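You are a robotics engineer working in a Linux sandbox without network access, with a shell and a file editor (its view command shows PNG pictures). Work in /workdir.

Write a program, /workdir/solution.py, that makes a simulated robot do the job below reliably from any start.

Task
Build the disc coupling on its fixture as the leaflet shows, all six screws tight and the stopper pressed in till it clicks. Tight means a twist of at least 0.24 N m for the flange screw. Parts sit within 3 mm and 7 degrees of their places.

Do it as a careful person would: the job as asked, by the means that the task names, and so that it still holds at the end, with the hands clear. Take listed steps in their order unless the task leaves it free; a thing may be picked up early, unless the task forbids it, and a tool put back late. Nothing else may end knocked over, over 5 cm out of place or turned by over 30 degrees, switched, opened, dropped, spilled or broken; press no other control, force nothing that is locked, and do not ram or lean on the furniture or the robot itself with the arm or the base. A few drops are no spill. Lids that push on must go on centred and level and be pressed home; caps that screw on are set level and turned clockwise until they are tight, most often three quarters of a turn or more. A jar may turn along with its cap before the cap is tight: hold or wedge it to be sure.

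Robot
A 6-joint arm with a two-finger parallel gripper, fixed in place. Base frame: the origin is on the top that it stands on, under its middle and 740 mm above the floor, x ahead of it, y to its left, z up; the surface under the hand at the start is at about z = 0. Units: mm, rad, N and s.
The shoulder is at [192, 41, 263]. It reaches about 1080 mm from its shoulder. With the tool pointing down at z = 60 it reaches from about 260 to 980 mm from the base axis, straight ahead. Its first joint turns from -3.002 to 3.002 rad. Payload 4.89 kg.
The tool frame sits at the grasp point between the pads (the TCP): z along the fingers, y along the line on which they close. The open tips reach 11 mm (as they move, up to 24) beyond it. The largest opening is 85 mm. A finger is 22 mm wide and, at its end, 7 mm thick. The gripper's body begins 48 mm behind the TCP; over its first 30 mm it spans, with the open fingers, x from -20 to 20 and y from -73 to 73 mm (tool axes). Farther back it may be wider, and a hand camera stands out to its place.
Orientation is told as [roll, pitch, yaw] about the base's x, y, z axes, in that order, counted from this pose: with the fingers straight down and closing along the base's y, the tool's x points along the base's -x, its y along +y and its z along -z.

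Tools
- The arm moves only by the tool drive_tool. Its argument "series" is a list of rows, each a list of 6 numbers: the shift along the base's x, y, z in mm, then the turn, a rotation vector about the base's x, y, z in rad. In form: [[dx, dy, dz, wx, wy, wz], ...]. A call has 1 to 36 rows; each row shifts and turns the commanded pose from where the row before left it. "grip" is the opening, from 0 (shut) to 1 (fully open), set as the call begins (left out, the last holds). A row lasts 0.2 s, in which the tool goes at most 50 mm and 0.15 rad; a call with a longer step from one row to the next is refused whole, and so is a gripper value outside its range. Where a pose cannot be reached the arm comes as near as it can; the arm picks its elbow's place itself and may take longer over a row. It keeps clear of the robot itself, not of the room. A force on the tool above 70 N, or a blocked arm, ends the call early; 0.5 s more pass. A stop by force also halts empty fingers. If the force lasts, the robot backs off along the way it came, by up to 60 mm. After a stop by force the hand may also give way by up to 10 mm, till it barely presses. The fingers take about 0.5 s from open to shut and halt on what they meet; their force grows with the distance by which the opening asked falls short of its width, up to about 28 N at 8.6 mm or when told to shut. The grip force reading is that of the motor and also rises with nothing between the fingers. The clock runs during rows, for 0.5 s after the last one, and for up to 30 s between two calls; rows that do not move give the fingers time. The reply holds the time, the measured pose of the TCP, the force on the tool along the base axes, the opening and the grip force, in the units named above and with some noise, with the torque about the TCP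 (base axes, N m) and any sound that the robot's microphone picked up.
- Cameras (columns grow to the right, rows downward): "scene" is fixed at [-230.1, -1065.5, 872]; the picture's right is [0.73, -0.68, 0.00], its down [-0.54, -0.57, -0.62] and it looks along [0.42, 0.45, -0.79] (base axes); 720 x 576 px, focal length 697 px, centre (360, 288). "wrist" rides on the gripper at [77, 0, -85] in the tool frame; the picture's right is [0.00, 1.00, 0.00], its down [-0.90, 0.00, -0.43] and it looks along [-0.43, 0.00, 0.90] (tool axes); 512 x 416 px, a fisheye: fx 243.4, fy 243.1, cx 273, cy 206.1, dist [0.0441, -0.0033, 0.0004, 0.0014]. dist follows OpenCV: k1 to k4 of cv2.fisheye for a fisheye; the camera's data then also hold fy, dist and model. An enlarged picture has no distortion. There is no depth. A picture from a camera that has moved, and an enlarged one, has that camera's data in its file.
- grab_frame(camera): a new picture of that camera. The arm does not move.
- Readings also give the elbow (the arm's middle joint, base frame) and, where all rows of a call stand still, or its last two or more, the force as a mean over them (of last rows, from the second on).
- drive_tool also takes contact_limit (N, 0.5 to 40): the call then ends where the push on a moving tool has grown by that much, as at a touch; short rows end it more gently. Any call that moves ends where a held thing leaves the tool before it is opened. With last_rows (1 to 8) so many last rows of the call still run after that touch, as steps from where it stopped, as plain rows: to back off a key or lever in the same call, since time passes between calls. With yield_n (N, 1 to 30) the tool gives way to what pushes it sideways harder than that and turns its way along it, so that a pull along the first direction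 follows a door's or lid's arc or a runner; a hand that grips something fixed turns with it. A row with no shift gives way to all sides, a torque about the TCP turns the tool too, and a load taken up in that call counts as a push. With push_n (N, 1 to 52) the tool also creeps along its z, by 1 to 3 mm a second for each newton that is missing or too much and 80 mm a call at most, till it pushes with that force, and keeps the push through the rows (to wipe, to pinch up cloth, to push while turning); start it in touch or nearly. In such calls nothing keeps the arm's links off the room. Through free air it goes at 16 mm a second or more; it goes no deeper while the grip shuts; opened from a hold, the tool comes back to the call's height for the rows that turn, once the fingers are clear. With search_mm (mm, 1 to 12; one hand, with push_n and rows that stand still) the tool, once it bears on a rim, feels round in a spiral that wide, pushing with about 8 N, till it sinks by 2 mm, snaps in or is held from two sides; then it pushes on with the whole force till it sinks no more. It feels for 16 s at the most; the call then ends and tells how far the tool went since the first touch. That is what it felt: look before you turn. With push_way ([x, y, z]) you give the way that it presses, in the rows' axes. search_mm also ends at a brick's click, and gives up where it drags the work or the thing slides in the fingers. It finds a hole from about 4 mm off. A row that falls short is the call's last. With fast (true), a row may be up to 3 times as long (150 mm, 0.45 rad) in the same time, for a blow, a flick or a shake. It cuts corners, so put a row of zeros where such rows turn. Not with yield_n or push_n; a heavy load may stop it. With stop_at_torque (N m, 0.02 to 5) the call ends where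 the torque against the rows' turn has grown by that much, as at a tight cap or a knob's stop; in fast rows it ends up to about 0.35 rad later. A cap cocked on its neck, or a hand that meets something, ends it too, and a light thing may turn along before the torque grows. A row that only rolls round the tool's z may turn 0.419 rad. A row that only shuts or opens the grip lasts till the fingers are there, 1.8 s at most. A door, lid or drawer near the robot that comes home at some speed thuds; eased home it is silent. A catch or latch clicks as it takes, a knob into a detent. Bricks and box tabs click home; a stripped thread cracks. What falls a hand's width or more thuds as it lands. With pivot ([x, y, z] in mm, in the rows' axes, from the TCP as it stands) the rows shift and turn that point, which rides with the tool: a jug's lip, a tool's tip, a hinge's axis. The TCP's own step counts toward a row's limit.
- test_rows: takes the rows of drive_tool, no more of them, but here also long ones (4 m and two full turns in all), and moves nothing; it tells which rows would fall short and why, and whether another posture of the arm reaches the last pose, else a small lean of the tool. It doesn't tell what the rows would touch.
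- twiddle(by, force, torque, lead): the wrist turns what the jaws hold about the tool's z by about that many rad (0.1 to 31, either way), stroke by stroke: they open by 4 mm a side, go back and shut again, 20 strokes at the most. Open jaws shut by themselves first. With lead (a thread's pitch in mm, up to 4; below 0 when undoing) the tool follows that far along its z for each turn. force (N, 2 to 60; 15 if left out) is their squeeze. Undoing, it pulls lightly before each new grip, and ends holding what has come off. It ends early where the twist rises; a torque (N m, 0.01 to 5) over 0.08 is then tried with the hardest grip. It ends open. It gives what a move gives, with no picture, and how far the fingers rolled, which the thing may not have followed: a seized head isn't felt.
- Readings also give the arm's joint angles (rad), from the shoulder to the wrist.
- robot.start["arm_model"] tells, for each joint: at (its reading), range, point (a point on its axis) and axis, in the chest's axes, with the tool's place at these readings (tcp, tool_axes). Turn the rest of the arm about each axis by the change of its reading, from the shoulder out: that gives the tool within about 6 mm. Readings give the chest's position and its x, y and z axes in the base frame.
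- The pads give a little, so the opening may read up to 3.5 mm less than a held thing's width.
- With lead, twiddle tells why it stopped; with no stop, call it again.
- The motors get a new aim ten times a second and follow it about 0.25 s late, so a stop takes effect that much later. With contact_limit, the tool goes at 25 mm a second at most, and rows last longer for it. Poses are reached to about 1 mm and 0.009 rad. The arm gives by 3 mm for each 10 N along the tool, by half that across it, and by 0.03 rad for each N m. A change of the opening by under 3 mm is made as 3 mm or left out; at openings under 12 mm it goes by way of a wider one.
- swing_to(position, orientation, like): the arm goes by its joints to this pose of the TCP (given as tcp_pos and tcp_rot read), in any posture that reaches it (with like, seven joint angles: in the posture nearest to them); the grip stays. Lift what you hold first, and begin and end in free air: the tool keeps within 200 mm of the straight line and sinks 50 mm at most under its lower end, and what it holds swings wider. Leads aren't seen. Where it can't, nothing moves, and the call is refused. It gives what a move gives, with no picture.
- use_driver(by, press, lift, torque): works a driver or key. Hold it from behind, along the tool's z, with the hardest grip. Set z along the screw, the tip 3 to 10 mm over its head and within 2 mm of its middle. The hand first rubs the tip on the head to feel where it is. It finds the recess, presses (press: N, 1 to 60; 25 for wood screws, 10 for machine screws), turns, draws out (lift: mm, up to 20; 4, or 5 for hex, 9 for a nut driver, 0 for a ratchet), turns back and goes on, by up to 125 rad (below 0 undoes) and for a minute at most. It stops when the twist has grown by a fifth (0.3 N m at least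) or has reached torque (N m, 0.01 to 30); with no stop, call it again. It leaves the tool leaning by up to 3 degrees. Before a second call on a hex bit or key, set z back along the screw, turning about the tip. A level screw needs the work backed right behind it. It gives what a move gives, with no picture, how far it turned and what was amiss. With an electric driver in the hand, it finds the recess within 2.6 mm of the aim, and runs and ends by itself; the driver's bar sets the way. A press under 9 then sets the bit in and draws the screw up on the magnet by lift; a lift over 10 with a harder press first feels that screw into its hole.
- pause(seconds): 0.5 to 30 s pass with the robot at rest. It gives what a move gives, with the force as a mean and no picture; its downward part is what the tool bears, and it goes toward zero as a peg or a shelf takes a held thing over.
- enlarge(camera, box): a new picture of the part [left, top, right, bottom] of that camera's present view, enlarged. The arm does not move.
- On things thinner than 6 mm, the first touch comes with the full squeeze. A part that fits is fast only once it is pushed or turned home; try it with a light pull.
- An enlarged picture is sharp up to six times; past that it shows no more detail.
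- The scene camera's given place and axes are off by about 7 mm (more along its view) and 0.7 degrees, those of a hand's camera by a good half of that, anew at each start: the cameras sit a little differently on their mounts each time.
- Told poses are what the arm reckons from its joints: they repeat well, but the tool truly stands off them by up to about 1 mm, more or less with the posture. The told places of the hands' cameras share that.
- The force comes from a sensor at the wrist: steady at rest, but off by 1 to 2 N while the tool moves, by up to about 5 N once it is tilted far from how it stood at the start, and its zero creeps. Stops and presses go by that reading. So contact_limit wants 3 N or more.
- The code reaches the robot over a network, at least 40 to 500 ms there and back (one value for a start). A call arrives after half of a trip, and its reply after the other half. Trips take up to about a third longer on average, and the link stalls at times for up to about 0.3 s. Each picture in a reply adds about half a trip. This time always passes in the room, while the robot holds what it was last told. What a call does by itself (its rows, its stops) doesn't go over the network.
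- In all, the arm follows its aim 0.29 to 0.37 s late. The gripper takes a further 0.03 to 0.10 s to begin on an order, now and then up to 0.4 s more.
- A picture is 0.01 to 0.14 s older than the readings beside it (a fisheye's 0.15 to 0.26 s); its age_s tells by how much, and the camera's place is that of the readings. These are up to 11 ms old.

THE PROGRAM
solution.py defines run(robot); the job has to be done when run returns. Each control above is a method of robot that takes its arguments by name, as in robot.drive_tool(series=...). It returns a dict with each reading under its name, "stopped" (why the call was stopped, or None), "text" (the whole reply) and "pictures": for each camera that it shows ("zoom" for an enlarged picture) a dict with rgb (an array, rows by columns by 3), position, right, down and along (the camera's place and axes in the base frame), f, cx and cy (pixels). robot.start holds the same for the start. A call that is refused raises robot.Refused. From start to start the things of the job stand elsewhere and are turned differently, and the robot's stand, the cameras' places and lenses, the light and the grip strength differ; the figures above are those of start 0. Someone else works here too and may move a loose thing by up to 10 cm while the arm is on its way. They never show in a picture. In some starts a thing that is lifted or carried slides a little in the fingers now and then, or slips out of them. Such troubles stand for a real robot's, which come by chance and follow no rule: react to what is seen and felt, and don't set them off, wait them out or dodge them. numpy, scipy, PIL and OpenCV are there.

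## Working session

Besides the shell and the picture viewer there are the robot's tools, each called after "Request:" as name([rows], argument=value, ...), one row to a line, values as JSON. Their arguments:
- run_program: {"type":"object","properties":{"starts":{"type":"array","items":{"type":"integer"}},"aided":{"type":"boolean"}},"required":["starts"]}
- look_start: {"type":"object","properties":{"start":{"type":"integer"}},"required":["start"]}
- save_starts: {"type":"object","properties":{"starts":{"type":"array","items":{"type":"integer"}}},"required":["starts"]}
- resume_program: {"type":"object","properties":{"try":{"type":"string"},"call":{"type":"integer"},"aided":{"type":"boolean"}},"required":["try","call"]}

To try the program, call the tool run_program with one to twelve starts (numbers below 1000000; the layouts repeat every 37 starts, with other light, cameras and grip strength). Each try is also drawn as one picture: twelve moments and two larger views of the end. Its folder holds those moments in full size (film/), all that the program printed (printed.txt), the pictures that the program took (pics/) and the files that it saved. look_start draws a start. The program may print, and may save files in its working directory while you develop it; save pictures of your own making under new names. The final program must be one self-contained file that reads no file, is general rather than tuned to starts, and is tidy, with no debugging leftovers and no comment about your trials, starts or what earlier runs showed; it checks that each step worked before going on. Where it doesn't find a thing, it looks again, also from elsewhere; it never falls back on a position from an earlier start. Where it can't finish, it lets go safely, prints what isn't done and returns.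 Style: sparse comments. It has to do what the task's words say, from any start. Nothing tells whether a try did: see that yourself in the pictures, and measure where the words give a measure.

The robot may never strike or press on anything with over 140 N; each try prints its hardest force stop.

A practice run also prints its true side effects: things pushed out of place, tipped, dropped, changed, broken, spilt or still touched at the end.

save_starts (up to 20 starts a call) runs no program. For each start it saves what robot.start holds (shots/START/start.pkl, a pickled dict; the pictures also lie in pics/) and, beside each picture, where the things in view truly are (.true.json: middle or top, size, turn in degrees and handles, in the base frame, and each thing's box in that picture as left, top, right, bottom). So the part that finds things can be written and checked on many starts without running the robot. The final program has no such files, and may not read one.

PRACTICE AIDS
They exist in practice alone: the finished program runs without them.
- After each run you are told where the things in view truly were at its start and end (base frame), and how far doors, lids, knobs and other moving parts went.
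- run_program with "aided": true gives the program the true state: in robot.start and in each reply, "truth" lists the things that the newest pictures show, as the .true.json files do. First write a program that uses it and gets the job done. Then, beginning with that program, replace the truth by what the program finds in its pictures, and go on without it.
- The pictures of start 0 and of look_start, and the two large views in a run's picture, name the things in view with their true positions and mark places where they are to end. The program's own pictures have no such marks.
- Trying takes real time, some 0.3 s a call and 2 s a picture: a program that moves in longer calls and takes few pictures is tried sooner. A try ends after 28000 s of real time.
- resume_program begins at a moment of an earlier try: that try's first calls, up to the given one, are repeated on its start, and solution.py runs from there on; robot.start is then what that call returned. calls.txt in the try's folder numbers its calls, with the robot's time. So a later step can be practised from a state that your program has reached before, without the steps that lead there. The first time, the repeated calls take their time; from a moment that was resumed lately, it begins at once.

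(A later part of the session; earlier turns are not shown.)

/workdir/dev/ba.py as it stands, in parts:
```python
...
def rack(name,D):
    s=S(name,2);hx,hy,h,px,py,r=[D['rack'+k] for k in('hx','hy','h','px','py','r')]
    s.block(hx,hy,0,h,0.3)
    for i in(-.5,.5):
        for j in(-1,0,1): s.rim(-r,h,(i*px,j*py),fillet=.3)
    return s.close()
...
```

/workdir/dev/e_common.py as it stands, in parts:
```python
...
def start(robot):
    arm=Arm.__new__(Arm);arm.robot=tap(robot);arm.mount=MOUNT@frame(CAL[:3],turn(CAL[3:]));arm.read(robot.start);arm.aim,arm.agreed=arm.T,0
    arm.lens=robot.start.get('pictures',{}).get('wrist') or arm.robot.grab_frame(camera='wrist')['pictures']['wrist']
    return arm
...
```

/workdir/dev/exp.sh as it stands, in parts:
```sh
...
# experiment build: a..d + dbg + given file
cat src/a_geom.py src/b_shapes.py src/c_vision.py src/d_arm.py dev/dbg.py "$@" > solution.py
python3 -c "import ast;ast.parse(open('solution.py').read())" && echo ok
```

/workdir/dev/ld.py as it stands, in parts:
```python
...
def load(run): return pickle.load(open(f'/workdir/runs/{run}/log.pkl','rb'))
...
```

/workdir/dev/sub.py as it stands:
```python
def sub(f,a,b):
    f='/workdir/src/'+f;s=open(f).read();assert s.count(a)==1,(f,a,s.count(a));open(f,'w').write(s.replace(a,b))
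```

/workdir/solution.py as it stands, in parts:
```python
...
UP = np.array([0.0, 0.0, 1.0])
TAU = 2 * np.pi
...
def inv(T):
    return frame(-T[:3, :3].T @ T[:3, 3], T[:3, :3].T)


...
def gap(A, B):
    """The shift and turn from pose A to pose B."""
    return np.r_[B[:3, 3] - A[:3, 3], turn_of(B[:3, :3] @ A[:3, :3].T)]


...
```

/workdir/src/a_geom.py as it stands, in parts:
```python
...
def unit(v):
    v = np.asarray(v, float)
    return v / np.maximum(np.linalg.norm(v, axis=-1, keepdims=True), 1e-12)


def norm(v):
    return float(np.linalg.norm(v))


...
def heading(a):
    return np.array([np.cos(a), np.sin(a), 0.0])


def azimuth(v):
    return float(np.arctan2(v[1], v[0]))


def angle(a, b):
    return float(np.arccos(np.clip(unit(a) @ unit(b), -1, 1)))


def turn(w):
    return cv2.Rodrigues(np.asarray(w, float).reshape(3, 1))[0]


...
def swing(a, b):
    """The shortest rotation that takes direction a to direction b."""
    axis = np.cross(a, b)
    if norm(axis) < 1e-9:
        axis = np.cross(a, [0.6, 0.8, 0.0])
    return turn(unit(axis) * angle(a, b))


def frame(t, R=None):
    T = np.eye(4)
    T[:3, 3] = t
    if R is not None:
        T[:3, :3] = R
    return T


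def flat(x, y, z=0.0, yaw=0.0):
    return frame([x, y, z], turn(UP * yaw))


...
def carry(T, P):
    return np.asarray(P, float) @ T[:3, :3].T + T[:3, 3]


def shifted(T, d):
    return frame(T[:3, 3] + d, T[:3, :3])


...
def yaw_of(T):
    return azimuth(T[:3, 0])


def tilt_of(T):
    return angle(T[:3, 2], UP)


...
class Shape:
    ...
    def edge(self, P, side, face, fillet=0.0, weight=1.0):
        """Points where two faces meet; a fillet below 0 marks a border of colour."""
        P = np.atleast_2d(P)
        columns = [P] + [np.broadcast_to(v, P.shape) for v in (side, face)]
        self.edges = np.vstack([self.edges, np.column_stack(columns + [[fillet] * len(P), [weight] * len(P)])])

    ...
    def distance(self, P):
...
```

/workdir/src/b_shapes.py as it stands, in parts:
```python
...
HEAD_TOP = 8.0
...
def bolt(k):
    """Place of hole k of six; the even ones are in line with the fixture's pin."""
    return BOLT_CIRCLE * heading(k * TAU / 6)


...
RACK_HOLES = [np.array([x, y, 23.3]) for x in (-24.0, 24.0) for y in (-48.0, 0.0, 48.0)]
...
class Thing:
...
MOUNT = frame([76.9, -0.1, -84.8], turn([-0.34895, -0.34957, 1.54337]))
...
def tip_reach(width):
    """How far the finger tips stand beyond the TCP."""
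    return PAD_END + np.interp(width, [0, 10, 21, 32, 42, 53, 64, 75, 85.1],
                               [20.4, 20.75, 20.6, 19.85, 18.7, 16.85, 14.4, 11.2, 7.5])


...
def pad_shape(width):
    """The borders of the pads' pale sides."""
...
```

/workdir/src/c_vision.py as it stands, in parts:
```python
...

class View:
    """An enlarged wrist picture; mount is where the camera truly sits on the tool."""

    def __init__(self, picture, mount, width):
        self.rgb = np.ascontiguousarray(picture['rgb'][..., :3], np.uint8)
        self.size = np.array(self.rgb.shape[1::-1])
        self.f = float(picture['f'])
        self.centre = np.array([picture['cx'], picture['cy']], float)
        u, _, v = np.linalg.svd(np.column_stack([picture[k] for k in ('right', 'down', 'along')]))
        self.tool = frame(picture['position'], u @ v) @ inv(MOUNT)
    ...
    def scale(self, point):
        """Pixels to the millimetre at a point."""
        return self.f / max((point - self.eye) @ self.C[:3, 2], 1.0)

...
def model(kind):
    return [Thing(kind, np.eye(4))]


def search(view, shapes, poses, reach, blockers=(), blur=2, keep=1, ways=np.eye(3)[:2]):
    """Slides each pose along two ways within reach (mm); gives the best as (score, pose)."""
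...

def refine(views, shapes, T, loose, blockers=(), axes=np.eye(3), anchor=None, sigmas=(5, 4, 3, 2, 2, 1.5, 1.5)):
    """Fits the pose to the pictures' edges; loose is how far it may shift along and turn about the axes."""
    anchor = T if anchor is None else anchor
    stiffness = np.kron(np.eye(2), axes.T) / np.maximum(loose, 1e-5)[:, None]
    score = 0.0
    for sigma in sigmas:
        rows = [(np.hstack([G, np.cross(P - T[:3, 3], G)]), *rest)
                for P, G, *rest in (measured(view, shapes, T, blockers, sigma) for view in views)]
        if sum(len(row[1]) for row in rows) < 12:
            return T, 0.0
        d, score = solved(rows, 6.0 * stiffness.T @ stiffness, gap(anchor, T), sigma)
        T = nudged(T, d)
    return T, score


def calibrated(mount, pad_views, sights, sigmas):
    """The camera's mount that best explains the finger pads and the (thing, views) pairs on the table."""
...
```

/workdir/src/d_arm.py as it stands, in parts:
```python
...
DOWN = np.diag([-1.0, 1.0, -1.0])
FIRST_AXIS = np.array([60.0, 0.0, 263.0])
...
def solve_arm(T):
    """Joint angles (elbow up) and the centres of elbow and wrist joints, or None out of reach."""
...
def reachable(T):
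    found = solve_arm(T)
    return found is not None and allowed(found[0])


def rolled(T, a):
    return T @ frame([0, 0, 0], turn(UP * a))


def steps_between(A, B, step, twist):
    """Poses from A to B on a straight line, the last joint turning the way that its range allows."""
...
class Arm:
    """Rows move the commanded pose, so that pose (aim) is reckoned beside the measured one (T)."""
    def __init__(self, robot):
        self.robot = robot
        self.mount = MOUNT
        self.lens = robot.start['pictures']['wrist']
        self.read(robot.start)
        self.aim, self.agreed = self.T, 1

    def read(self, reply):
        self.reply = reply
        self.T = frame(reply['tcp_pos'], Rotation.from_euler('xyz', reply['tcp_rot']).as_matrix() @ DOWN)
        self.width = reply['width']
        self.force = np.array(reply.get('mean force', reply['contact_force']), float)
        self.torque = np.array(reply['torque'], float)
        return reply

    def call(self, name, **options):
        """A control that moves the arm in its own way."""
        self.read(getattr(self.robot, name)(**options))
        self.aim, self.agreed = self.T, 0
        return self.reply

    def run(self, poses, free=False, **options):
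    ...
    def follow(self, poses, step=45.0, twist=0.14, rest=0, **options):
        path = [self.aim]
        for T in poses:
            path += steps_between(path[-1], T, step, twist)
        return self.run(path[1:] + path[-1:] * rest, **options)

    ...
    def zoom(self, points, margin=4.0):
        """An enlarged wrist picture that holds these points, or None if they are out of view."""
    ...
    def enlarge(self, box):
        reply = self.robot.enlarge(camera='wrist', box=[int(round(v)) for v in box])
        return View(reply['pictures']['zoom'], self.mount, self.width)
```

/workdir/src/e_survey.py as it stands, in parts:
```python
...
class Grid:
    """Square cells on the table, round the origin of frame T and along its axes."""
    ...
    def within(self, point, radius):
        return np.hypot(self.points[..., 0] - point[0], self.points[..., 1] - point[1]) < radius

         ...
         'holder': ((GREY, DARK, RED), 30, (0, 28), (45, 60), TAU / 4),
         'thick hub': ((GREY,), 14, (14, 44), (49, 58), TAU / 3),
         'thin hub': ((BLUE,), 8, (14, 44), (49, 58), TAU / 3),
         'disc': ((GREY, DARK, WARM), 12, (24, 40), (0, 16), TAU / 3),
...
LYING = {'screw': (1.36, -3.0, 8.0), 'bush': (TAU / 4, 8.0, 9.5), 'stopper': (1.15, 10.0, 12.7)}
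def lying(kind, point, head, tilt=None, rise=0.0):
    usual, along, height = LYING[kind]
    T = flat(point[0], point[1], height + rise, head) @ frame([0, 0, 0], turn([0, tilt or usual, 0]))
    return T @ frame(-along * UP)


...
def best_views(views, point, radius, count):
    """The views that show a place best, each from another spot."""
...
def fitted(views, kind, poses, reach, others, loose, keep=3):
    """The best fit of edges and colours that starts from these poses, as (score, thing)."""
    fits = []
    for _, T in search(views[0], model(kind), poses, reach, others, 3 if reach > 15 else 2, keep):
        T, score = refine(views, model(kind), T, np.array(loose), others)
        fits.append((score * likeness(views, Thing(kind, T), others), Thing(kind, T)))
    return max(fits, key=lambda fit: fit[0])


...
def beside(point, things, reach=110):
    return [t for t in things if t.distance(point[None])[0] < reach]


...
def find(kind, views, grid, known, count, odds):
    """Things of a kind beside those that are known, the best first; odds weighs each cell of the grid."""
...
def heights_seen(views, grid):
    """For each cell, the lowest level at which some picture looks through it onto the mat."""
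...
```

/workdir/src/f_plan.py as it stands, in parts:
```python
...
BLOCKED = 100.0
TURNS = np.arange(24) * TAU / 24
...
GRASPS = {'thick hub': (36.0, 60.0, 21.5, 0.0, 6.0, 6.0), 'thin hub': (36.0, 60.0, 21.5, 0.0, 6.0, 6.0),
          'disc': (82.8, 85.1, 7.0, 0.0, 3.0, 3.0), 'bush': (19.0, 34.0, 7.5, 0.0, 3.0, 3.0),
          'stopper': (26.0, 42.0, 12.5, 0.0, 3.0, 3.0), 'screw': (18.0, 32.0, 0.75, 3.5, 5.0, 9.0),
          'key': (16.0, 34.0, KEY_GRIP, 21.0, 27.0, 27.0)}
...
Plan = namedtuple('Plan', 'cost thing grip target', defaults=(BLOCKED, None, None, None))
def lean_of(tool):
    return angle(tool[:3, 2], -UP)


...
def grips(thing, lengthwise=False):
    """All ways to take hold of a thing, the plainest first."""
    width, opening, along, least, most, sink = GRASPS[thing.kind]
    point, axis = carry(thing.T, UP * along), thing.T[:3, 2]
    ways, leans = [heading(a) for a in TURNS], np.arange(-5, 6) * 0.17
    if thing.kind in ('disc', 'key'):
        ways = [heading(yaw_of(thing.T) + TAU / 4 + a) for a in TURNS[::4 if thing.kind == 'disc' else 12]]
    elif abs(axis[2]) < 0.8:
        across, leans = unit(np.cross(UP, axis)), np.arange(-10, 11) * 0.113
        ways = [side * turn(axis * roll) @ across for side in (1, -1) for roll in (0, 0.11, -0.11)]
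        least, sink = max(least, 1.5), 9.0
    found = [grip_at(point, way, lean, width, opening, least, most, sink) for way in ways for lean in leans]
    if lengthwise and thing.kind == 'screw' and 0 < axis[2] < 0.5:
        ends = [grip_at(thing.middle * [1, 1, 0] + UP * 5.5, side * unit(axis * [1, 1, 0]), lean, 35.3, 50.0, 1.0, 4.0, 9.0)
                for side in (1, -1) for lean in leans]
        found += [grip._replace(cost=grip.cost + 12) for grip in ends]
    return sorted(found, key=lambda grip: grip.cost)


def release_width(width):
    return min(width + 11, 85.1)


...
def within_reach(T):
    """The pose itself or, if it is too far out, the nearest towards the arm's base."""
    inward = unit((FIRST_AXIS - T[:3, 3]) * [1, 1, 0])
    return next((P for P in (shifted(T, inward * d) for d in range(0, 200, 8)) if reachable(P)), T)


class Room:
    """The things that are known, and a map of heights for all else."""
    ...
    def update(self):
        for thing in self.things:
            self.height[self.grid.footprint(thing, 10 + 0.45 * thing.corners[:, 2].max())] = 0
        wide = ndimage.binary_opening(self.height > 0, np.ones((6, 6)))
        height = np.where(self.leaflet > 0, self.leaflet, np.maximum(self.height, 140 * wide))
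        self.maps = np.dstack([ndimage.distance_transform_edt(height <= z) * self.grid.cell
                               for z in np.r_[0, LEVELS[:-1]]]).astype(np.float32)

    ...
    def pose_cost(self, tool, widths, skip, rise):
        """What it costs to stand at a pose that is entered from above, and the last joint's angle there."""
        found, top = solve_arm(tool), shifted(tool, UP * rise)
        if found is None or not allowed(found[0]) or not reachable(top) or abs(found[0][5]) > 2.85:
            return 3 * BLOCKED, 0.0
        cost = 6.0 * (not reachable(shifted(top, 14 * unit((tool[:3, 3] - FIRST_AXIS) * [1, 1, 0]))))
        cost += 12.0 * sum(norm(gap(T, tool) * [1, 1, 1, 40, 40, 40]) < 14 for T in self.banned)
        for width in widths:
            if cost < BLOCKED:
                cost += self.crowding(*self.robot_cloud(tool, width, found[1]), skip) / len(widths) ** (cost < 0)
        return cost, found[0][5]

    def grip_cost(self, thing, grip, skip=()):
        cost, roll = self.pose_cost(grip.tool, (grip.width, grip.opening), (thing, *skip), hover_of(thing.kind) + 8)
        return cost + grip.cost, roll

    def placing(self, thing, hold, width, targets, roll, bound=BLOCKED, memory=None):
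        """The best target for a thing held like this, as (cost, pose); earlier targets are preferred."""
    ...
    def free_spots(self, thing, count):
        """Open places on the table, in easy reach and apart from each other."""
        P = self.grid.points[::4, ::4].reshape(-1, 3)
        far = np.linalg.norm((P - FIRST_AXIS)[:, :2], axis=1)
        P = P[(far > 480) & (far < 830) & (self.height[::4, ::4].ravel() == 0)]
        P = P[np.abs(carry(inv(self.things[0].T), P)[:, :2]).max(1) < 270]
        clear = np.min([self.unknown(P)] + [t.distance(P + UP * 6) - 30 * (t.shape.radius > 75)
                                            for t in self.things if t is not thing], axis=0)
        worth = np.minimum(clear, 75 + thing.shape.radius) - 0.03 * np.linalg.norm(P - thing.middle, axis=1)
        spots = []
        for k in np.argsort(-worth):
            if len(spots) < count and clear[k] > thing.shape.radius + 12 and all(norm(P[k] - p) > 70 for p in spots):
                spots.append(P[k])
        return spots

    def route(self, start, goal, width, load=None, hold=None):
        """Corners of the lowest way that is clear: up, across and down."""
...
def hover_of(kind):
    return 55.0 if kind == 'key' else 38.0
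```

```bash
cd /workdir; cat > src/g_bench.py <<'EOF'


# ---------------------------------------------------------------- looking, taking and putting

KIT = {'rack': 1, 'key': 1, 'holder': 1, 'thick hub': 1, 'thin hub': 1, 'disc': 1, 'stopper': 1, 'screw': 6, 'bush': 6}
ROUND_THE_FIXTURE = [(150, -130, 0), (170, 170, 0), (0, 300, 0), (-130, 170, 0), (-130, -110, 0), (0, -230, 0)]
# How far above its place each part first meets what it goes on to.
ENTRY = {'thick hub': 27.0, 'bush': 3.0, 'disc': 10.0, 'thin hub': 4.0, 'stopper': 8.0, 'screw': 16.0}


class Trouble(Exception):
    """The job cannot go on."""


class Mishap(Exception):
    """A step has to be tried again, after a new look at the table near this place."""

    def __init__(self, text, place=None):
        super().__init__(text)
        self.place = place


def viewpoint(point, height=440.0):
    """A pose from which the wrist camera looks down on a place, leaning outwards if it is far."""
    d = (point - FIRST_AXIS) * [1, 1, 0]
    for a in azimuth(d) + np.arange(0, 1.5, 0.04):
        out = heading(a)
        for pull in range(0, 600, 15):
            R = turn(np.cross(out, UP) * np.arctan(pull / height)) @ turn(UP * a) @ DOWN
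            eye = FIRST_AXIS * [1, 1, 0] + out * (max(norm(d) - 50, 400) - pull) + UP * height
            T = frame(eye - R @ MOUNT[:3, 3], R)
            found = solve_arm(shifted(T, out * 15))
            if found is not None and found[0][2] > 0.25:
                break
        if reachable(T) and solve_arm(T)[0][0] > -1.82:
            break
    return T


def upright_tool(point, yaw):
    return frame(point, turn(UP * yaw) @ DOWN)


class Bench:
    """The arm, what is known of the table, and the thing in the hand with its pose there (hold)."""

    def __init__(self, robot):
        self.arm = Arm(robot)
        self.things, self.built, self.doubts = [], [], []
        self.room = self.grid = self.odds = self.held = self.hold = self.grip = None

    def loose(self, *kinds):
        return [t for t in self.things if t.kind in kinds and t not in self.built]

    def one(self, kind):
        if not self.loose(kind):
            raise Mishap('the %s is not in sight' % kind, self.things[0].middle)
        return self.loose(kind)[0]

    def others(self, thing):
        if self.held:
            self.held.T = self.arm.T @ self.hold
        return [t for t in beside(thing.middle, self.things) if t is not thing]

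    # Moving

    def go(self, goal, width=None):
        arm = self.arm
        corners = [goal] if self.room is None else \
            self.room.route(arm.aim, goal, max(width or 0, arm.width), self.held, self.hold)
        path = [arm.aim]
        for T in corners:
            if norm(gap(path[-1], T)) > 1e-3:
                path += steps_between(path[-1], T, 45, 0.14) + [T]
        done = arm.run(path[1:] + [goal], free=True, **({} if width is None else {'grip': min(width / 85.1, 1.0)}))
        self.mind_load()
        if not done:
            arm.follow([goal], rest=1, free=True, contact_limit=10)
            self.mind_load()
        if norm(gap(arm.T, goal) * [1, 1, 1, 60, 60, 60]) > 8:
            if self.room is not None:
                self.room.banned.append(goal)
            raise Mishap('the arm did not get to its place')

    def rise(self, by, **options):
        self.arm.follow([within_reach(shifted(self.arm.aim, UP * by))], rest=1, free=True, **options)
        self.mind_load()

    def mind_load(self):
        if self.held and self.arm.width < max(self.grip.width - 12, 0.45 * self.grip.width):
            thing, self.held = self.held, None
            self.things.remove(thing)
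            raise Mishap('the %s slipped from the fingers' % thing.kind, self.arm.T[:3, 3])

    def leave_start(self):
        """Up to where nothing is in the way, after a swing away from the mast if that is near."""
        T, a = self.arm.aim, -1.7 - self.arm.reply['joint angles'][0]
        lift = UP * max(355 - T[2, 3], 0)
        if a > 0.1:
            arc = [frame(FIRST_AXIS) @ flat(0, 0, 0, s) @ frame(-FIRST_AXIS) @ T for s in np.linspace(0, a, 6)[1:]]
            self.arm.follow(arc, rest=1)
        self.arm.follow([within_reach(shifted(self.arm.aim, lift))], rest=1, free=True)

    # Looking over the table

    def scan(self, point):
        self.go(viewpoint(point), None if self.held else 85.1)
        return [self.arm.enlarge([u - 78, v - 78, u + 78, v + 78]) for v in (78, 178) for u in (143, 273, 403)]

    def see_pads(self):
        """Finds the camera's mount from pictures of the finger pads."""
        arm, views = self.arm, []
        for width in (21, 50, 85.1):
            arm.grip(width, 5)
            views.append(arm.zoom(carry(arm.T, pad_shape(arm.width).edges[:, :3])))
        view = views[0]
        _, T = search(view, [Thing('pads', np.eye(4), pad_shape(view.width))],
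                      [view.tool @ frame(UP * dz) for dz in range(-9, 10, 3)], 12, blur=3, ways=view.tool[:3, :2].T)[0]
        arm.mount = inv(T) @ view.C
        for chosen in (views[:1], views):
            arm.mount, _ = calibrated(arm.mount, chosen, [], (6, 4, 3, 2))
        return views

    def find_fixture(self, middle):
        grid, views = Grid(frame(middle), 2.5), []
        for point in [middle] + [middle + 190 * heading(a) for a in TURNS[::4]]:
            views += self.scan(point)
            found = find('fixture', views, grid, [], 1, grid.within(middle, 420).astype(np.float32))
            if found and found[0][0] > 0.55:
                return found[0][1], views
        raise Trouble('the fixture was not found')

    def calibrate(self, pads, sights, views):
        self.arm.mount, _ = calibrated(self.arm.mount, pads, sights, (5, 4, 3, 2, 2, 1.5, 1.5))
        for view in views:
            view.C = view.tool @ self.arm.mount

    def survey(self):
        scene = self.arm.robot.start['pictures']['scene']
        middle = np.array(scene['position']) - np.array(scene['along']) * scene['position'][2] / scene['along'][2]
        self.leave_start()
        self.go(viewpoint(middle))
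        pads = self.see_pads()
        fixture, views = self.find_fixture(middle)
        for point in carry(fixture.T, ROUND_THE_FIXTURE):
            views += self.scan(point)
        far = best_views(views, fixture.middle, 70, 7)
        self.calibrate(pads, [(fixture, far)], views)
        near, yaw = [], azimuth(fixture.middle - FIRST_AXIS)
        self.go(upright_tool(fixture.middle + UP * 300, yaw))
        for side in (-1, 1):
            self.go(upright_tool(fixture.middle + heading(yaw + side * 1.4) * 30 + UP * 110, yaw + side * 1.4))
            near.append(self.arm.zoom(fixture.corners))
        self.calibrate(pads, [(fixture, far + near)], views)
        self.things.append(fixture)
        self.built.append(fixture)
        self.grid, coarse = Grid(fixture.T, 2.5), Grid(fixture.T, 5.0)
        self.room = Room(coarse, heights_seen(views, coarse), self.things)
        away = np.linalg.norm(self.grid.points - fixture.T[:3, 3], axis=2)
        on_mat = cv2.resize(self.room.leaflet, away.shape) < 25
        self.odds = (np.clip(1.55 - away / 600, 0, 1) * (away < 600) * on_mat).astype(np.float32)
        self.take_stock(views)
        if self.missing():
            self.look_about(fixture.middle, views)

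    def missing(self):
        counts = {kind: count - sum(t.kind == kind for t in self.things) for kind, count in KIT.items()}
        return {kind: count for kind, count in counts.items() if count > 0}

    def take_stock(self, views):
        """Checks the loose things that these pictures show, and looks for those that are missing."""
        for thing in self.loose(*KIT):
            chosen = best_views(views, thing.middle, thing.shape.radius, 2)
            if chosen and thing is not self.held and unit(chosen[0].eye - thing.middle)[2] > 0.8:
                if fitted(chosen, thing.kind, [thing.T], 3, self.others(thing), [2, 2, 0.3, 0.01, 0.01, 0.05])[0] < 0.5:
                    self.things.remove(thing)
        for kind, count in self.missing().items():
            odds = self.odds.copy()
            for doubt in self.doubts:
                odds[self.grid.within(doubt.middle, 14)] *= 0.75 if doubt.kind == kind else 1.0
            known = [t for t in self.things if t is not self.held]
            self.things += [thing for _, thing in find(kind, views, self.grid, known, count, odds)]
        self.room.update()

    def look_about(self, place, views=()):
        """Looks near a place, then farther and farther afield, until nothing is missing."""
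        views, fixture = list(views), self.things[0]
        inward = unit((fixture.middle - place) * [1, 1, 0] + [1, 0, 0])
        round_it = carry(fixture.T, 0.8 * np.array(ROUND_THE_FIXTURE))
        for points in ([place], [place + 130 * inward], round_it[::2], round_it[1::2]):
            for point in points:
                local = np.clip(carry(inv(fixture.T), point), [-150, -300, 0], [300, 360, 0])
                views += self.scan(carry(fixture.T, local))
            self.take_stock(views)
            if not self.missing():
                return

    # Looking closely

    def look(self, thing):
        """Fits a loose thing's pose anew from near by."""
        view = self.arm.zoom(thing.corners, 7)
        tilt = tilt_of(thing.T)
        plain = thing.corners[:, 2].min() < 6 and min(abs(tilt - a) for a in (0, 1.36, TAU / 4, TAU / 2)) < 0.03
        round_one = thing.kind in LYING and abs(np.cos(tilt)) > 0.8
        turns = [0.0] if round_one else np.arange(-4, 5) * (0.07 if thing.kind in LYING else 0.025)
        poses = [frame(thing.middle) @ flat(0, 0, 0, a) @ frame(-thing.middle) @ thing.T for a in turns]
        loose = [3, 3, 0.2, 1e-3, 1e-3, 0.2] if plain else [3, 3, 1.0, 0.06, 0.06, 0.2]
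        score, fit = fitted([view], thing.kind, poses, 7, self.others(thing), loose) if view else (0.0, None)
        if score < 0.42:
            self.things.remove(thing)
            self.doubts.append(thing)
            raise Mishap('the %s is not where it was' % thing.kind, thing.middle)
        thing.T = fit.T

    def refit(self, thing, loose, T=None):
        """The pose of a built part as it shows from here, and how well it does."""
        T = thing.T if T is None else T
        view = self.arm.zoom(Thing(thing.kind, T).corners, 3)
        if view is None:
            return T, 0.0
        return refine([view], model(thing.kind), T, np.array(loose), self.others(thing), sigmas=CLOSE)

    def check_hold(self):
        """Fits the held thing's pose in the hand anew; it may have slid between the pads."""
        thing, T = self.held, self.arm.T @ self.hold
        view = self.arm.zoom(Thing(thing.kind, T).corners, 6)
        shapes, axes, others = model(thing.kind), view.tool[:3, :3], self.others(thing)
        loose = np.array([2, 0.3, 1, 0.03, 0.08, 0.03])
        best, score = refine([view], shapes, T, loose, others, axes, sigmas=CLOSE)
        if score < 0.7:
            pivot = carry(T, UP * GRASPS[thing.kind][2])
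            poses = [frame(pivot, turn(axes[:, 1] * a)) @ frame(-pivot) @ T for a in np.arange(-6, 7) * 0.05]
            for _, T in search(view, shapes, poses, 8, others, 5, 3, axes.T[[0, 2]]):
                T, rival = refine([view], shapes, T, loose * 2, others, axes, sigmas=CLOSE)
                if rival > score + 0.08:
                    best, score = T, rival
        if score > 0.3:
            self.hold = inv(view.tool) @ best
        return score > 0.3

    # Taking and putting

    def take(self, thing, grip):
        arm, hover = self.arm, hover_of(thing.kind)
        self.go(shifted(grip.tool, UP * hover), grip.opening)
        self.look(thing)
        planned, lengthwise = grip.tool, grip.width > 1.5 * GRASPS[thing.kind][0]
        grip = min(grips(thing, lengthwise), key=lambda g: norm(gap(g.tool, planned)[3:]))
        if self.room.grip_cost(thing, grip)[0] >= BLOCKED + 15:
            raise Mishap('there is no room for the fingers at the %s' % thing.kind)
        top = max(thing.corners[:, 2].max() - (grip.tool[2, 3] - tip_reach(grip.opening)), 0)
        arm.follow([shifted(grip.tool, UP * min(top + 5, hover))], rest=2, free=True)
        arm.follow([grip.tool], step=5, rest=1, contact_limit=5)
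        if arm.T[2, 3] - grip.tool[2, 3] > 2.0:
            self.room.banned.append(planned)
            self.rise(hover)
            raise Mishap('the fingers met something at the %s' % thing.kind, thing.middle)
        arm.grip(0)
        if abs(arm.width + 0.6 - grip.width) > 2.6:
            self.room.banned.append(planned)
            arm.grip(grip.opening)
            self.rise(hover)
            raise Mishap('the fingers missed the %s' % thing.kind, thing.middle)
        self.held, self.grip, self.hold = thing, grip, inv(arm.T) @ thing.T
        self.hold[1, 3] -= carry(self.hold, UP * GRASPS[thing.kind][2])[1] * (not lengthwise)
        self.rise(hover + 8, step=15)

    def lower(self, target, entry, limit=6):
        """Brings the held thing down on to its place; gives how far above that it stopped."""
        arm, tool = self.arm, target @ inv(self.hold)
        arm.follow([shifted(tool, UP * (entry + 4))], step=20, rest=2, free=True)
        arm.follow([shifted(tool, UP * -1.5 * (self.held.kind != 'screw'))], step=2, rest=1, contact_limit=limit)
        self.mind_load()
        return arm.T[2, 3] - tool[2, 3]

    def let_go(self, rise=42):
        thing, self.held = self.held, None
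        thing.T = self.arm.T @ self.hold
        self.arm.grip(release_width(self.grip.width))
        self.rise(rise, step=15)

    def choose_place(self, targets):
        return self.room.placing(self.held, self.hold, self.grip.width, targets, self.arm.roll)[1]

    def resting_places(self, thing):
        """Lists of poses on the open table for a thing, the handiest way up first."""
        spots = self.room.free_spots(thing, 3)
        if thing.kind in LYING:
            down = [shifted(lying(thing.kind, p, 0.0), UP * lift) for lift in (0.5, 2.5) for p in spots]
            up = [flat(p[0], p[1], lift) for lift in (0.0, 1.5, 3.0) for p in spots]
            return [poses for poses in ([down] if thing.kind == 'screw' else [up, down]) if poses]
        return [[flat(p[0], p[1], 0, a) for p in spots for a in TURNS]] if spots else []

    def set_down(self):
        """Puts the held thing down on the open table."""
        thing = self.held
        for targets in self.resting_places(thing):
            target = self.choose_place(targets)
            if target is not None:
                self.go(shifted(target @ inv(self.hold), UP * 38))
                self.lower(target, 6, 4)
                self.let_go()
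                thing.T = shifted(target, UP * (targets[0][2, 3] - target[2, 3]))
                return
        raise Trouble('there is no place to put the %s down' % thing.kind)

    def set_aside(self, thing):
        """Moves a loose part to the open table, if the hand can get at it."""
        for targets in self.resting_places(thing):
            plan = self.room.plan([thing], targets, self.arm.roll, lengthwise=True)
            if plan.thing:
                self.take(thing, plan.grip)
                self.set_down()
                return True
        return False

    def persist(self, step, what, tries=9):
        """Repeats a step until it gives a result, looking over the table after each mishap."""
        place = None
        for _ in range(tries):
            try:
                if place is not None:
                    self.look_about(place)
                place, result = None, step()
                if result:
                    return result
            except Mishap as mishap:
                print('%s: %s' % (what, mishap))
                place = mishap.place
        raise Trouble('%s failed' % what)
EOF
cat > src/h_job.py <<'EOF'


# ---------------------------------------------------------------- the job

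LEAD = 1.25 / TAU
LOOSE_SCREW = 4.2
TWIST = 0.31
KEY_REST = 5.0
FIRST_ROLL, LAST_ROLL = -2.75, 2.6


def three_ways(z, yaw=0.0):
    return [flat(0, 0, z, yaw + k * TAU / 3) for k in range(3)]


class Job(Bench):
    def __init__(self, robot):
        super().__init__(robot)
        self.key_yaw = self.key_stand = None
        self.tight = []

    # Parts

    def clear_the_fixture(self):
        """Moves parts away that the growing coupling would cover or hem in."""
        fixture = self.things[0]
        stack = [Thing('thick hub', fixture.T @ flat(0, 0, z, z)) for z in (20, 39, 57.5)]
        for thing in beside(fixture.middle, self.loose('screw', 'bush', 'stopper', 'disc', 'thin hub'), 130):
            rest = self.loose(*ENTRY)
            self.things += stack
            free = any(self.room.grip_cost(thing, grip, rest)[0] < BLOCKED for grip in grips(thing, True))
            del self.things[-len(stack):]
            if not free or stack[0].distance(carry(thing.T, thing.shape.edges[:, :3])).min() < 3:
                if self.set_aside(thing):
                    return False
        return True

    def fetch(self, kind, targets):
        """Takes up a part so that it can go to one of the targets, or else makes way for that."""
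        self.one(kind)
        parts = self.loose(kind)
        plan = self.room.plan(parts, targets, self.arm.roll)
        if plan.thing:
            self.take(plan.thing, plan.grip)
            return True
        for thing in parts + [t for part in parts for t in beside(part.middle, self.loose(*ENTRY), 90)]:
            if self.set_aside(thing):
                return False
        raise Mishap('the hand cannot get at the %s' % kind, parts[0].middle)

    def insert(self, base, target, entry, slack):
        """Lowers the held thing into its place on the base; True once it is in."""
        arm, thing = self.arm, self.held
        local, tool = inv(base.T) @ target, target @ inv(self.hold)
        wide = thing.kind in ('thick hub', 'disc', 'thin hub')
        for attempt in range(4):
            aside = -unit(tool[:3, 0] * [1, 1, 0]) * (70 if wide else 8 * (thing.kind == 'key'))
            stance = shifted(tool, aside + UP * (entry + (22 if wide else 10)))
            self.go(stance if reachable(stance) else shifted(stance, -aside))
            if not self.check_hold():
                return False
            if base in self.built:
                T, score = self.refit(base, [0.7, 0.7, 0.4, 1e-3, 1e-3, 0.02])
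            else:
                self.look(base)
                T, score = base.T, 1.0
            target = (T if score > 0.3 else base.T) @ local
            if norm(gap(tool, target @ inv(self.hold))[3:]) > 0.12:
                return False
            tool = target @ inv(self.hold)
            arm.follow([shifted(tool, UP * (stance[2, 3] - tool[2, 3]))], rest=1, free=True)
            left = self.lower(target, entry)
            if left > slack and attempt and thing.kind != 'screw':
                arm.run([arm.aim] * 2, push_n=8, search_mm=3, push_way=[0, 0, -1])
                self.mind_load()
                left = arm.T[2, 3] - tool[2, 3]
            if left <= slack and (thing.kind != 'screw' or self.stands_upright()):
                return True
            self.rise(entry + 10 - left, step=5)
        self.room.banned.append(tool)
        return False

    def stands_upright(self):
        T, score = self.refit(self.held, [1, 1, 1, 0.1, 0.1, 1e-3], self.arm.T @ self.hold)
        return score > 0.3 and tilt_of(T) < 0.15

    def confirm(self, thing, base, target):
        """True if the part is seen in its place; else it counts as loose again."""
        least = 0.3 if thing.kind == 'screw' else 0.42
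        for a in (None, 0.0, 2.0, -2.0):
            if a is not None:
                yaw = azimuth(target[:3, 3] - FIRST_AXIS) + a
                self.go(upright_tool(target[:3, 3] + heading(yaw) * 30 + UP * 90, yaw), 60)
            T, score = self.refit(base, [1, 1, 0.1, 1e-3, 1e-3, 0.03]) if base is not self.things[0] else (base.T, 1.0)
            if score > 0.45:
                target, base.T = T @ inv(base.T) @ target, T
            thing.T = target
            T, score = self.refit(thing, [1.5, 1.5, 1.5, 0.04, 0.04, 0.05])
            off = gap(target, T)
            if score > least and norm(off[:2]) < 2.2 and abs(off[2]) < 2.2 and norm(off[3:5]) < 0.1:
                thing.T = self.refit(thing, [1, 1, 0.05, 1e-4, 1e-4, 0.05])[0] if thing.shape.radius > 30 else target
                self.built.append(thing)
                return True
            if score > least + 0.15 and a is not None:
                thing.T = T
                raise Mishap('the %s does not sit in its place' % thing.kind)
        self.things.remove(thing)
        raise Mishap('the %s is not seen in its place' % thing.kind, target[:3, 3])

    def fit(self, kind, base, slots, rest=0.0):
        """Brings a part of this kind to one of the slots on the base; it is let go there and sinks by rest."""
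        def step():
            targets = [base.T @ slot for slot in slots]
            if self.held is None and not self.fetch(kind, targets):
                return None
            thing = self.held
            target = self.choose_place(targets) if thing.kind == kind and self.check_hold() else None
            slack = {'stopper': 6.5, 'screw': 2.5}.get(kind, 1.6)
            if target is None or not self.insert(base, target, ENTRY[kind], slack):
                self.set_down()
                return None
            self.let_go()
            height = base.T[2, 3] + rest if rest else thing.T[2, 3] if kind == 'stopper' else target[2, 3]
            return self.confirm(thing, base, shifted(target, UP * (height - target[2, 3]))) and thing
        return self.persist(step, 'fitting a ' + kind, 12)

    def fit_bushes(self, base, holes, z):
        for k in holes:
            self.fit('bush', base, [frame(bolt(k) + UP * z)])

    def fit_screws(self, base, z):
        seats = [bolt(k) + UP * z for k in (1, 3, 5)]
        screws = [self.fit('screw', base, [frame(seat + UP * lift) for lift in (12, 14.5, 17)], z + LOOSE_SCREW)
                  for seat in seats]
        for screw, seat in zip(screws, seats):
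            self.persist(lambda: self.tighten(screw, base, seat), 'tightening a screw', 6)
        self.persist(self.park_key, 'putting the key down')

    # The key

    def straight_grip(self, key):
        """The best grip from straight behind, or None."""
        rated = [(self.room.grip_cost(key, grip), grip) for grip in grips(key) if lean_of(grip.tool) < 0.08]
        rated = [(cost + 0.25 * abs(roll - self.arm.roll), grip) for (cost, roll), grip in rated if cost < BLOCKED]
        return min(rated, key=lambda r: r[0])[1] if rated else None

    def rack_stands(self, key):
        """Poses in the rack's empty holes from which the key can be taken from straight behind."""
        holes = [p for p in carry(self.one('rack').T, RACK_HOLES)
                 if all(t.kind in ('rack', 'key') for t in beside(p + UP * 12, self.things, 22))]
        poses = [flat(p[0], p[1], KEY_REST, a) for p in sorted(holes, key=lambda p: norm(p - FIRST_AXIS))[:4]
                 for a in TURNS[::2]]
        was, stands = key.T, []
        for key.T in poses:
            stands += [key.T] * (self.straight_grip(key) is not None)
        key.T = was
        return stands

    def holder_stands(self):
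        holder = self.one('holder')
        return [holder.T @ flat(0, 0, KEY_REST, self.key_yaw + a) for a in (0, 0.12, -0.12, 0.24, -0.24)]

    def stand_key(self, base, targets):
        """Stands the held key in the holder or the rack."""
        key, target = self.held, self.choose_place(targets)
        if target is None or not self.insert(base, target, base.shape.hi[2] - KEY_REST, 4.0):
            return False
        self.let_go(55)
        self.look(key)
        return tilt_of(key.T) < 0.15

    def move_key(self, base, targets):
        if self.held is None:
            plan = self.room.plan([self.one('key')], targets, self.arm.roll) if targets else Plan()
            if plan.thing is None:
                raise Mishap('the hand cannot get at the key', self.one('key').middle)
            self.take(plan.thing, plan.grip)
        self.check_hold()
        return self.stand_key(base, targets)

    def key_is_straight(self):
        return angle(self.hold[:3, 2], -UP) < 0.1 and norm(self.hold[:2, 3]) < 3.0 and self.hold[2, 3] < 106

    def fetch_key(self):
        """Gets the key into the hand along its axis, by way of the rack if the holder is too far for that."""
        if self.held and not self.key_is_straight() and not self.park_key():
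            raise Mishap('the key sits askew in the hand')
        if self.held is None:
            key = self.one('key')
            if self.straight_grip(key) is None and not self.move_key(self.one('rack'), self.rack_stands(key)):
                raise Mishap('the key did not go into the rack')
            grip = self.straight_grip(key)
            if grip is None:
                raise Mishap('the key cannot be taken from behind')
            self.take(key, grip)
            self.check_hold()

    def park_key(self):
        if self.held is None:
            return True
        self.check_hold()
        if self.choose_place(self.holder_stands()) is not None and self.key_is_straight():
            return self.stand_key(self.one('holder'), self.holder_stands())
        return self.stand_key(self.one('rack'), self.rack_stands(self.held))

    def return_key(self):
        key, home = self.one('key'), self.holder_stands()
        if self.held is None and norm(key.T[:3, 3] - home[0][:3, 3]) < 8 and tilt_of(key.T) < 0.2:
            return True
        if self.held and self.choose_place(home) is None:
            self.park_key()
            return False
        return self.move_key(self.one('holder'), home)

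    # Screws

    def key_pose(self, tip, roll):
        """The tool's pose that stands the key upright with its tip at a point and the last joint at roll."""
        R = upright_tool(tip, 0.0)[:3, :3]
        for _ in range(2):
            R = swing(R @ self.hold[:3, 2], UP) @ R
            T = frame(tip - R @ self.hold[:3, 3], R)
            R = turn(-UP * (roll - solve_arm(T)[0][5])) @ R
        return frame(tip - R @ self.hold[:3, 3], R)

    @property
    def tip(self):
        return carry(self.arm.T, self.hold[:3, 3])

    def sight_screw(self, screw, base, seat):
        """Holds the key over the screw, and finds both from there."""
        pose = self.key_pose(carry(base.T, seat + UP * (HEAD_TOP + 18)), FIRST_ROLL)
        self.go(shifted(pose, -8 * pose[:3, 0]))
        if not self.check_hold() or not self.key_is_straight():
            raise Mishap('the key sits askew in the hand')
        T, score = self.refit(base, [0.7, 0.7, 0.1, 1e-3, 1e-3, 0.02])
        hole = carry(T if score > 0.3 else base.T, seat)
        screw.T = frame([hole[0], hole[1], screw.T[2, 3]])
        T, score = self.refit(screw, [0.6, 0.6, 0.1, 1e-4, 1e-4, 1e-4])
        if score > 0.35 and norm((T - screw.T)[:2, 3]) < 1.6:
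            screw.T[:2, 3] = T[:2, 3]

    def tighten(self, screw, base, seat):
        arm, top = self.arm, carry(base.T, seat)[2] + HEAD_TOP
        self.fetch_key()
        for stroke in range(10):
            free = screw.T[2, 3] + HEAD_TOP - top
            if stroke == 0 or free < 1.6:
                self.sight_screw(screw, base, seat)
            head = carry(screw.T, UP * HEAD_TOP)
            arm.follow([self.key_pose(head + UP * (3 if stroke else 8), FIRST_ROLL)], rest=2, free=True)
            zero = np.r_[arm.force, arm.torque]
            if arm.follow([self.key_pose(head * [1, 1, 0] + UP * (top - 9), FIRST_ROLL)], step=1.5, contact_limit=4):
                self.mind_load()
                self.rise(25)
                raise Mishap('the key found no head')
            free = self.tip[2] - top
            by = min((free - 0.9) / LEAD, LAST_ROLL - FIRST_ROLL)
            if by > 0.8:
                rolls = np.linspace(0, by, 2 + int(by / 0.415))[1:]
                arm.run([rolled(arm.aim, a) for a in rolls], push_n=8, stop_at_torque=0.15)
            done = self.engage(head, top) and self.wrench(zero[5])
            left = max(free - (arm.roll - FIRST_ROLL) * LEAD, 0)
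            screw.T[2, 3] = top - HEAD_TOP + (0 if done else left)
            self.draw_key(top + left, zero)
            if done:
                self.tight.append(screw)
                return True
            arm.run([rolled(arm.aim, a) for a in np.linspace(0, FIRST_ROLL - arm.roll, 15)[1:]], free=True)
        return False

    def engage(self, head, top):
        """Turns slowly with a light press until the twist rises; True if the key then sits in the recess."""
        arm = self.arm
        for wobble in (0.8, 1.4, 2.0):
            count = min(24, int((2.4 - arm.roll) / 0.07))
            if count < 6:
                break
            sunk = self.tip[2] < top - 2.0
            tip = carry(arm.aim, self.hold[:3, 3])
            tip[:2] = tip[:2] if sunk else head[:2]
            roll = solve_arm(arm.aim)[0][5]
            poses = [self.key_pose(tip + (not sunk) * wobble * np.sin(np.pi * k / count) * heading(k * TAU / 6),
                                   roll + 0.07 * k) for k in range(1, count + 1)]
            if not arm.run(poses, push_n=8, stop_at_torque=0.1):
                for back in (0.0, -0.1):
                    arm.run([rolled(arm.aim, back)] * 5, push_n=8)
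                    self.mind_load()
                    if self.tip[2] < top - 2.5:
                        return True
                break
        return False

    def wrench(self, zero):
        """Turns in small steps until the twist is enough."""
        arm = self.arm
        for _ in range(14):
            twist = arm.torque[2] - zero
            if twist >= TWIST or arm.roll > 2.92:
                break
            arm.follow([rolled(arm.aim, np.clip((TWIST + 0.02 - twist) / 2.2, 0.02, 0.1))], twist=0.05, rest=2)
        return arm.torque[2] - zero >= TWIST

    def draw_key(self, top, zero):
        """Eases the twist and draws the key out, without lifting the work by it."""
        arm = self.arm
        if self.tip[2] < top - 2.0:
            ease = max(arm.torque[2] - zero[5], 0) / 6.5
            for back in (ease + 0.09, 0.05, -0.1, 0.14, -0.09):
                arm.follow([shifted(rolled(arm.aim, -back), UP * 0.35 * (arm.force[2] - zero[2]))], twist=0.05, rest=1)
                arm.follow([shifted(arm.aim, UP * 7.5)], step=2, rest=3)
                if arm.force[2] - zero[2] > -2.6:
                    break
                arm.follow([shifted(arm.aim, UP * -7.5)], step=2, rest=2)
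        self.rise(max(top + 9 - self.tip[2], 3) + 0.45 * max(arm.force[2] - zero[2], 0), step=8)

    # The stopper

    def press(self, stopper, home):
        """Presses the stopper in with the shut finger tips."""
        arm = self.arm
        tool = upright_tool(home + UP * (18 + tip_reach(0)), yaw_of(arm.aim @ frame([0, 0, 0], DOWN)))
        self.go(shifted(tool, UP * 16), 0)
        arm.follow([shifted(tool, UP * -3)], step=1.5, contact_limit=4)
        for force in (20, 34, 48):
            if 'click' not in arm.heard:
                arm.run([arm.aim] * 12, push_n=force)
        self.rise(55, step=8)
        stopper.T = frame(home)
        T, score = self.refit(stopper, [0.5, 0.5, 2, 0.03, 0.03, 1e-3])
        return 'click' in arm.heard or score > 0.5 and abs(T[2, 3] - home[2]) < 0.7

    # The whole

    def build(self):
        self.persist(lambda: self.room or self.survey() or True, 'looking over the table', 2)
        fixture = self.things[0]
        self.key_yaw = self.persist(lambda: [yaw_of(inv(self.one('holder').T) @ self.one('key').T)], 'finding the key')[0]
        self.persist(self.clear_the_fixture, 'clearing the fixture')
        thick = self.fit('thick hub', fixture, three_ways(20))
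        self.fit_bushes(thick, (1, 3, 5), 11)
        disc = self.fit('disc', thick, three_ways(15.5))
        self.fit_screws(disc, 12)
        self.fit_bushes(disc, (0, 2, 4), 9)
        thin = self.fit('thin hub', disc, three_ways(22, TAU / 6))
        self.fit_screws(thin, 8)
        self.persist(self.return_key, 'putting the key back')
        self.arm.heard = ''
        stopper = self.fit('stopper', thin, [frame(UP * 24)])
        self.persist(lambda: self.press(stopper, carry(thin.T, UP * 24)), 'pressing the stopper in', 3)

    def stand_clear(self):
        """Puts down whatever is still held, and lifts the hand away."""
        try:
            if self.held and self.held.kind == 'key':
                self.persist(self.return_key, 'putting the key back', 4)
            elif self.held:
                self.set_down()
        except (Trouble, Mishap):
            pass
        if self.held:
            self.arm.follow([shifted(self.arm.aim, UP * -self.arm.T[2, 3])], step=4, contact_limit=5)
            self.let_go()
        self.rise(max(200 - self.arm.T[2, 3], 0))

    def report(self):
        for kind in ENTRY:
            short = KIT[kind] - sum(t.kind == kind for t in self.built)
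            if short:
                print('Not done: %d x %s not fitted' % (short, kind))
        if len(self.tight) < 6:
            print('Not done: %d screws not tight' % (6 - len(self.tight)))


def run(robot):
    job = Job(robot)
    try:
        job.build()
        print('The coupling is built.')
    except (Trouble, robot.Refused) as trouble:
        print('Not done: %s' % trouble)
        job.report()
    job.stand_clear()
EOF
cd dev; python3 - <<'EOF'
from sub import sub
sub('e_survey.py','''    fits = []
    for _, T in search(views[0], model(kind), poses, reach, others, 3 if reach > 15 else 2, keep):
        T, score = refine(views, model(kind), T, np.array(loose), others)
''','''    fits, near = [], views[0].scale(poses[0][:3, 3]) > 3.5
    for _, T in search(views[0], model(kind), poses, reach, others, 5 if near else 2 + (reach > 15), keep):
        T, score = refine(views, model(kind), T, np.array(loose), others, sigmas=CLOSE if near else FAR)
''')
sub('c_vision.py','''def refine(views, shapes, T, loose, blockers=(), axes=np.eye(3), anchor=None, sigmas=(5, 4, 3, 2, 2, 1.5, 1.5)):''','''def refine(views, shapes, T, loose, blockers=(), axes=np.eye(3), sigmas=CLOSE):''')
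sub('c_vision.py','''    anchor = T if anchor is None else anchor
''','''    anchor = T
''')
sub('c_vision.py','''class View:
''','''# How far, in pixels, each round of a fit looks for an edge.
FAR, CLOSE = (5, 4, 3, 2, 2, 1.5, 1.5), (8, 6, 5, 4, 3, 2, 2, 1.5, 1.5)


class View:
''')
sub('d_arm.py','''        self.torque = np.array(reply['torque'], float)
        return reply

    def call(self, name, **options):
        """A control that moves the arm in its own way."""
        self.read(getattr(self.robot, name)(**options))
        self.aim, self.agreed = self.T, 0
        return self.reply
''','''        self.torque = np.array(reply['torque'], float)
        self.roll = reply['joint angles'][-1]
        self.heard += ' '.join(line for line in reply.get('text', '').split('\\n') if 'click' in line)
        return reply
''')
sub('d_arm.py',"        self.mount = MOUNT\n","        self.mount, self.heard = MOUNT, ''\n")
sub('f_plan.py'," / len(widths) ** (cost < 0)","")
sub('f_plan.py',"np.arange(-5, 6) * 0.17","np.arange(-6, 7) * 0.17")
sub('f_plan.py',"(far > 480) & (far < 830)","(far > 520) & (far < 750)")
EOF
sed -i 's/, sigmas=CLOSE)/)/' ../src/g_bench.py; sed -i 's/(5, 4, 3, 2, 2, 1.5, 1.5))/FAR)/' ../src/g_bench.py
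python3 - <<'EOF'
import pickle
s=pickle.load(open('/workdir/shots/0/start.pkl','rb'));print([k for k in s]);print(s['joint angles'])
for k in range(37):
    s=pickle.load(open('/workdir/shots/%d/start.pkl'%k,'rb'))
    if s['joint angles'][0]<-1.7: print(k,s['joint angles'],s['tcp_pos'])
EOF
ls ../runs/018_start7 ../runs/018_start7/pics | head -20; cat ../runs/018_start7/pics/$(ls ../runs/018_start7/pics | grep json | tail -3 | head -1); head -c 600 ../runs/018_start7/calls.txt
```

```text
['stopped', 'text', 'time', 'tcp_pos', 'tcp_rot', 'contact_force', 'torque', 'width', 'gripper_force', 'joint angles', 'elbow', 'chest position', 'chest axes', 'pictures', 'arm_model']
[-1.265, 0.297, 0.0, 1.621, 1.918, 1.571, -1.265]
4 [-2.286, 0.916, 0.0, 0.229, 1.145, 1.571, -2.285] [-359.0, -687.6, 442.3]
9 [-1.801, 0.241, 0.0, 1.559, 1.801, 1.571, -1.801] [57.7, -598.8, 344.2]
11 [-1.717, 0.33, 0.0, 1.689, 2.021, 1.571, -1.717] [106.7, -604.3, 252.7]
12 [-1.972, 0.735, 0.0, 0.922, 1.658, 1.571, -1.972] [-119.0, -766.4, 302.2]
17 [-1.918, 0.735, 0.0, 0.991, 1.728, 1.571, -1.922] [-76.3, -772.2, 275.8]
20 [-2.154, 0.859, 0.0, 0.337, 1.196, 1.571, -2.155] [-261.6, -730.5, 441.9]
22 [-1.791, -0.031, 0.0, 1.895, 1.866, 1.571, -1.791] [90.1, -480.5, 332.5]
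24 [-2.255, 0.901, 0.0, 0.257, 1.157, 1.573, -2.253] [-336.9, -698.6, 443.0]
27 [-1.864, 0.129, 0.0, 1.883, 2.014, 1.571, -1.862] [41.9, -526.6, 274.9]
35 [-1.95, 0.223, 0.0, 1.785, 2.009, 1.571, -1.95] [-18.2, -560.0, 268.8]
../runs/018_start7:
calls.txt
film
film.png
found.pkl
found2.pkl
log.pkl
pics
printed.txt
solution.py

../runs/018_start7/pics:
000_scene.json
000_scene.png
000_wrist.json
000_wrist.png
003_wrist.json
003_wrist.png
004_zoom.json
004_zoom.png
{"position": [592.0, -575.8, 439.8], "right": [0.736, 0.677, 0.0027], "down": [0.5647, -0.616, 0.5492], "along": [0.3734, -0.4027, -0.8356], "f": 729.8, "cx": 255.8, "cy": 351.7, "age_s": 0.184}1 1.2 s drive_tool
2 4.4 s drive_tool
3 4.6 s grab_frame
4 5.0 s enlarge
5 5.3 s enlarge
6 5.6 s enlarge
7 5.9 s enlarge
8 6.2 s enlarge
9 6.6 s enlarge
10 8.9 s drive_tool
11 9.1 s enlarge
12 11.3 s drive_tool
13 11.5 s enlarge
14 13.7 s drive_tool
15 13.9 s enlarge
16 16.2 s drive_tool
17 16.5 s grab_frame
18 16.8 s enlarge
19 17.1 s enlarge
20 17.4 s enlarge
21 17.7 s enlarge
22 18.1 s enlarge
23 18.5 s enlarge
24 20.8 s drive_tool
25 21.0 s grab_frame
26 21.4 s enlarge
27 21.7 s enlarge
28 22.0 s enlarge
29 22.3 s enlarge
30 22.6 s enlarge
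31 23.0 s enlarge
32 25.3 s drive_tool
33 25.5 s g
```

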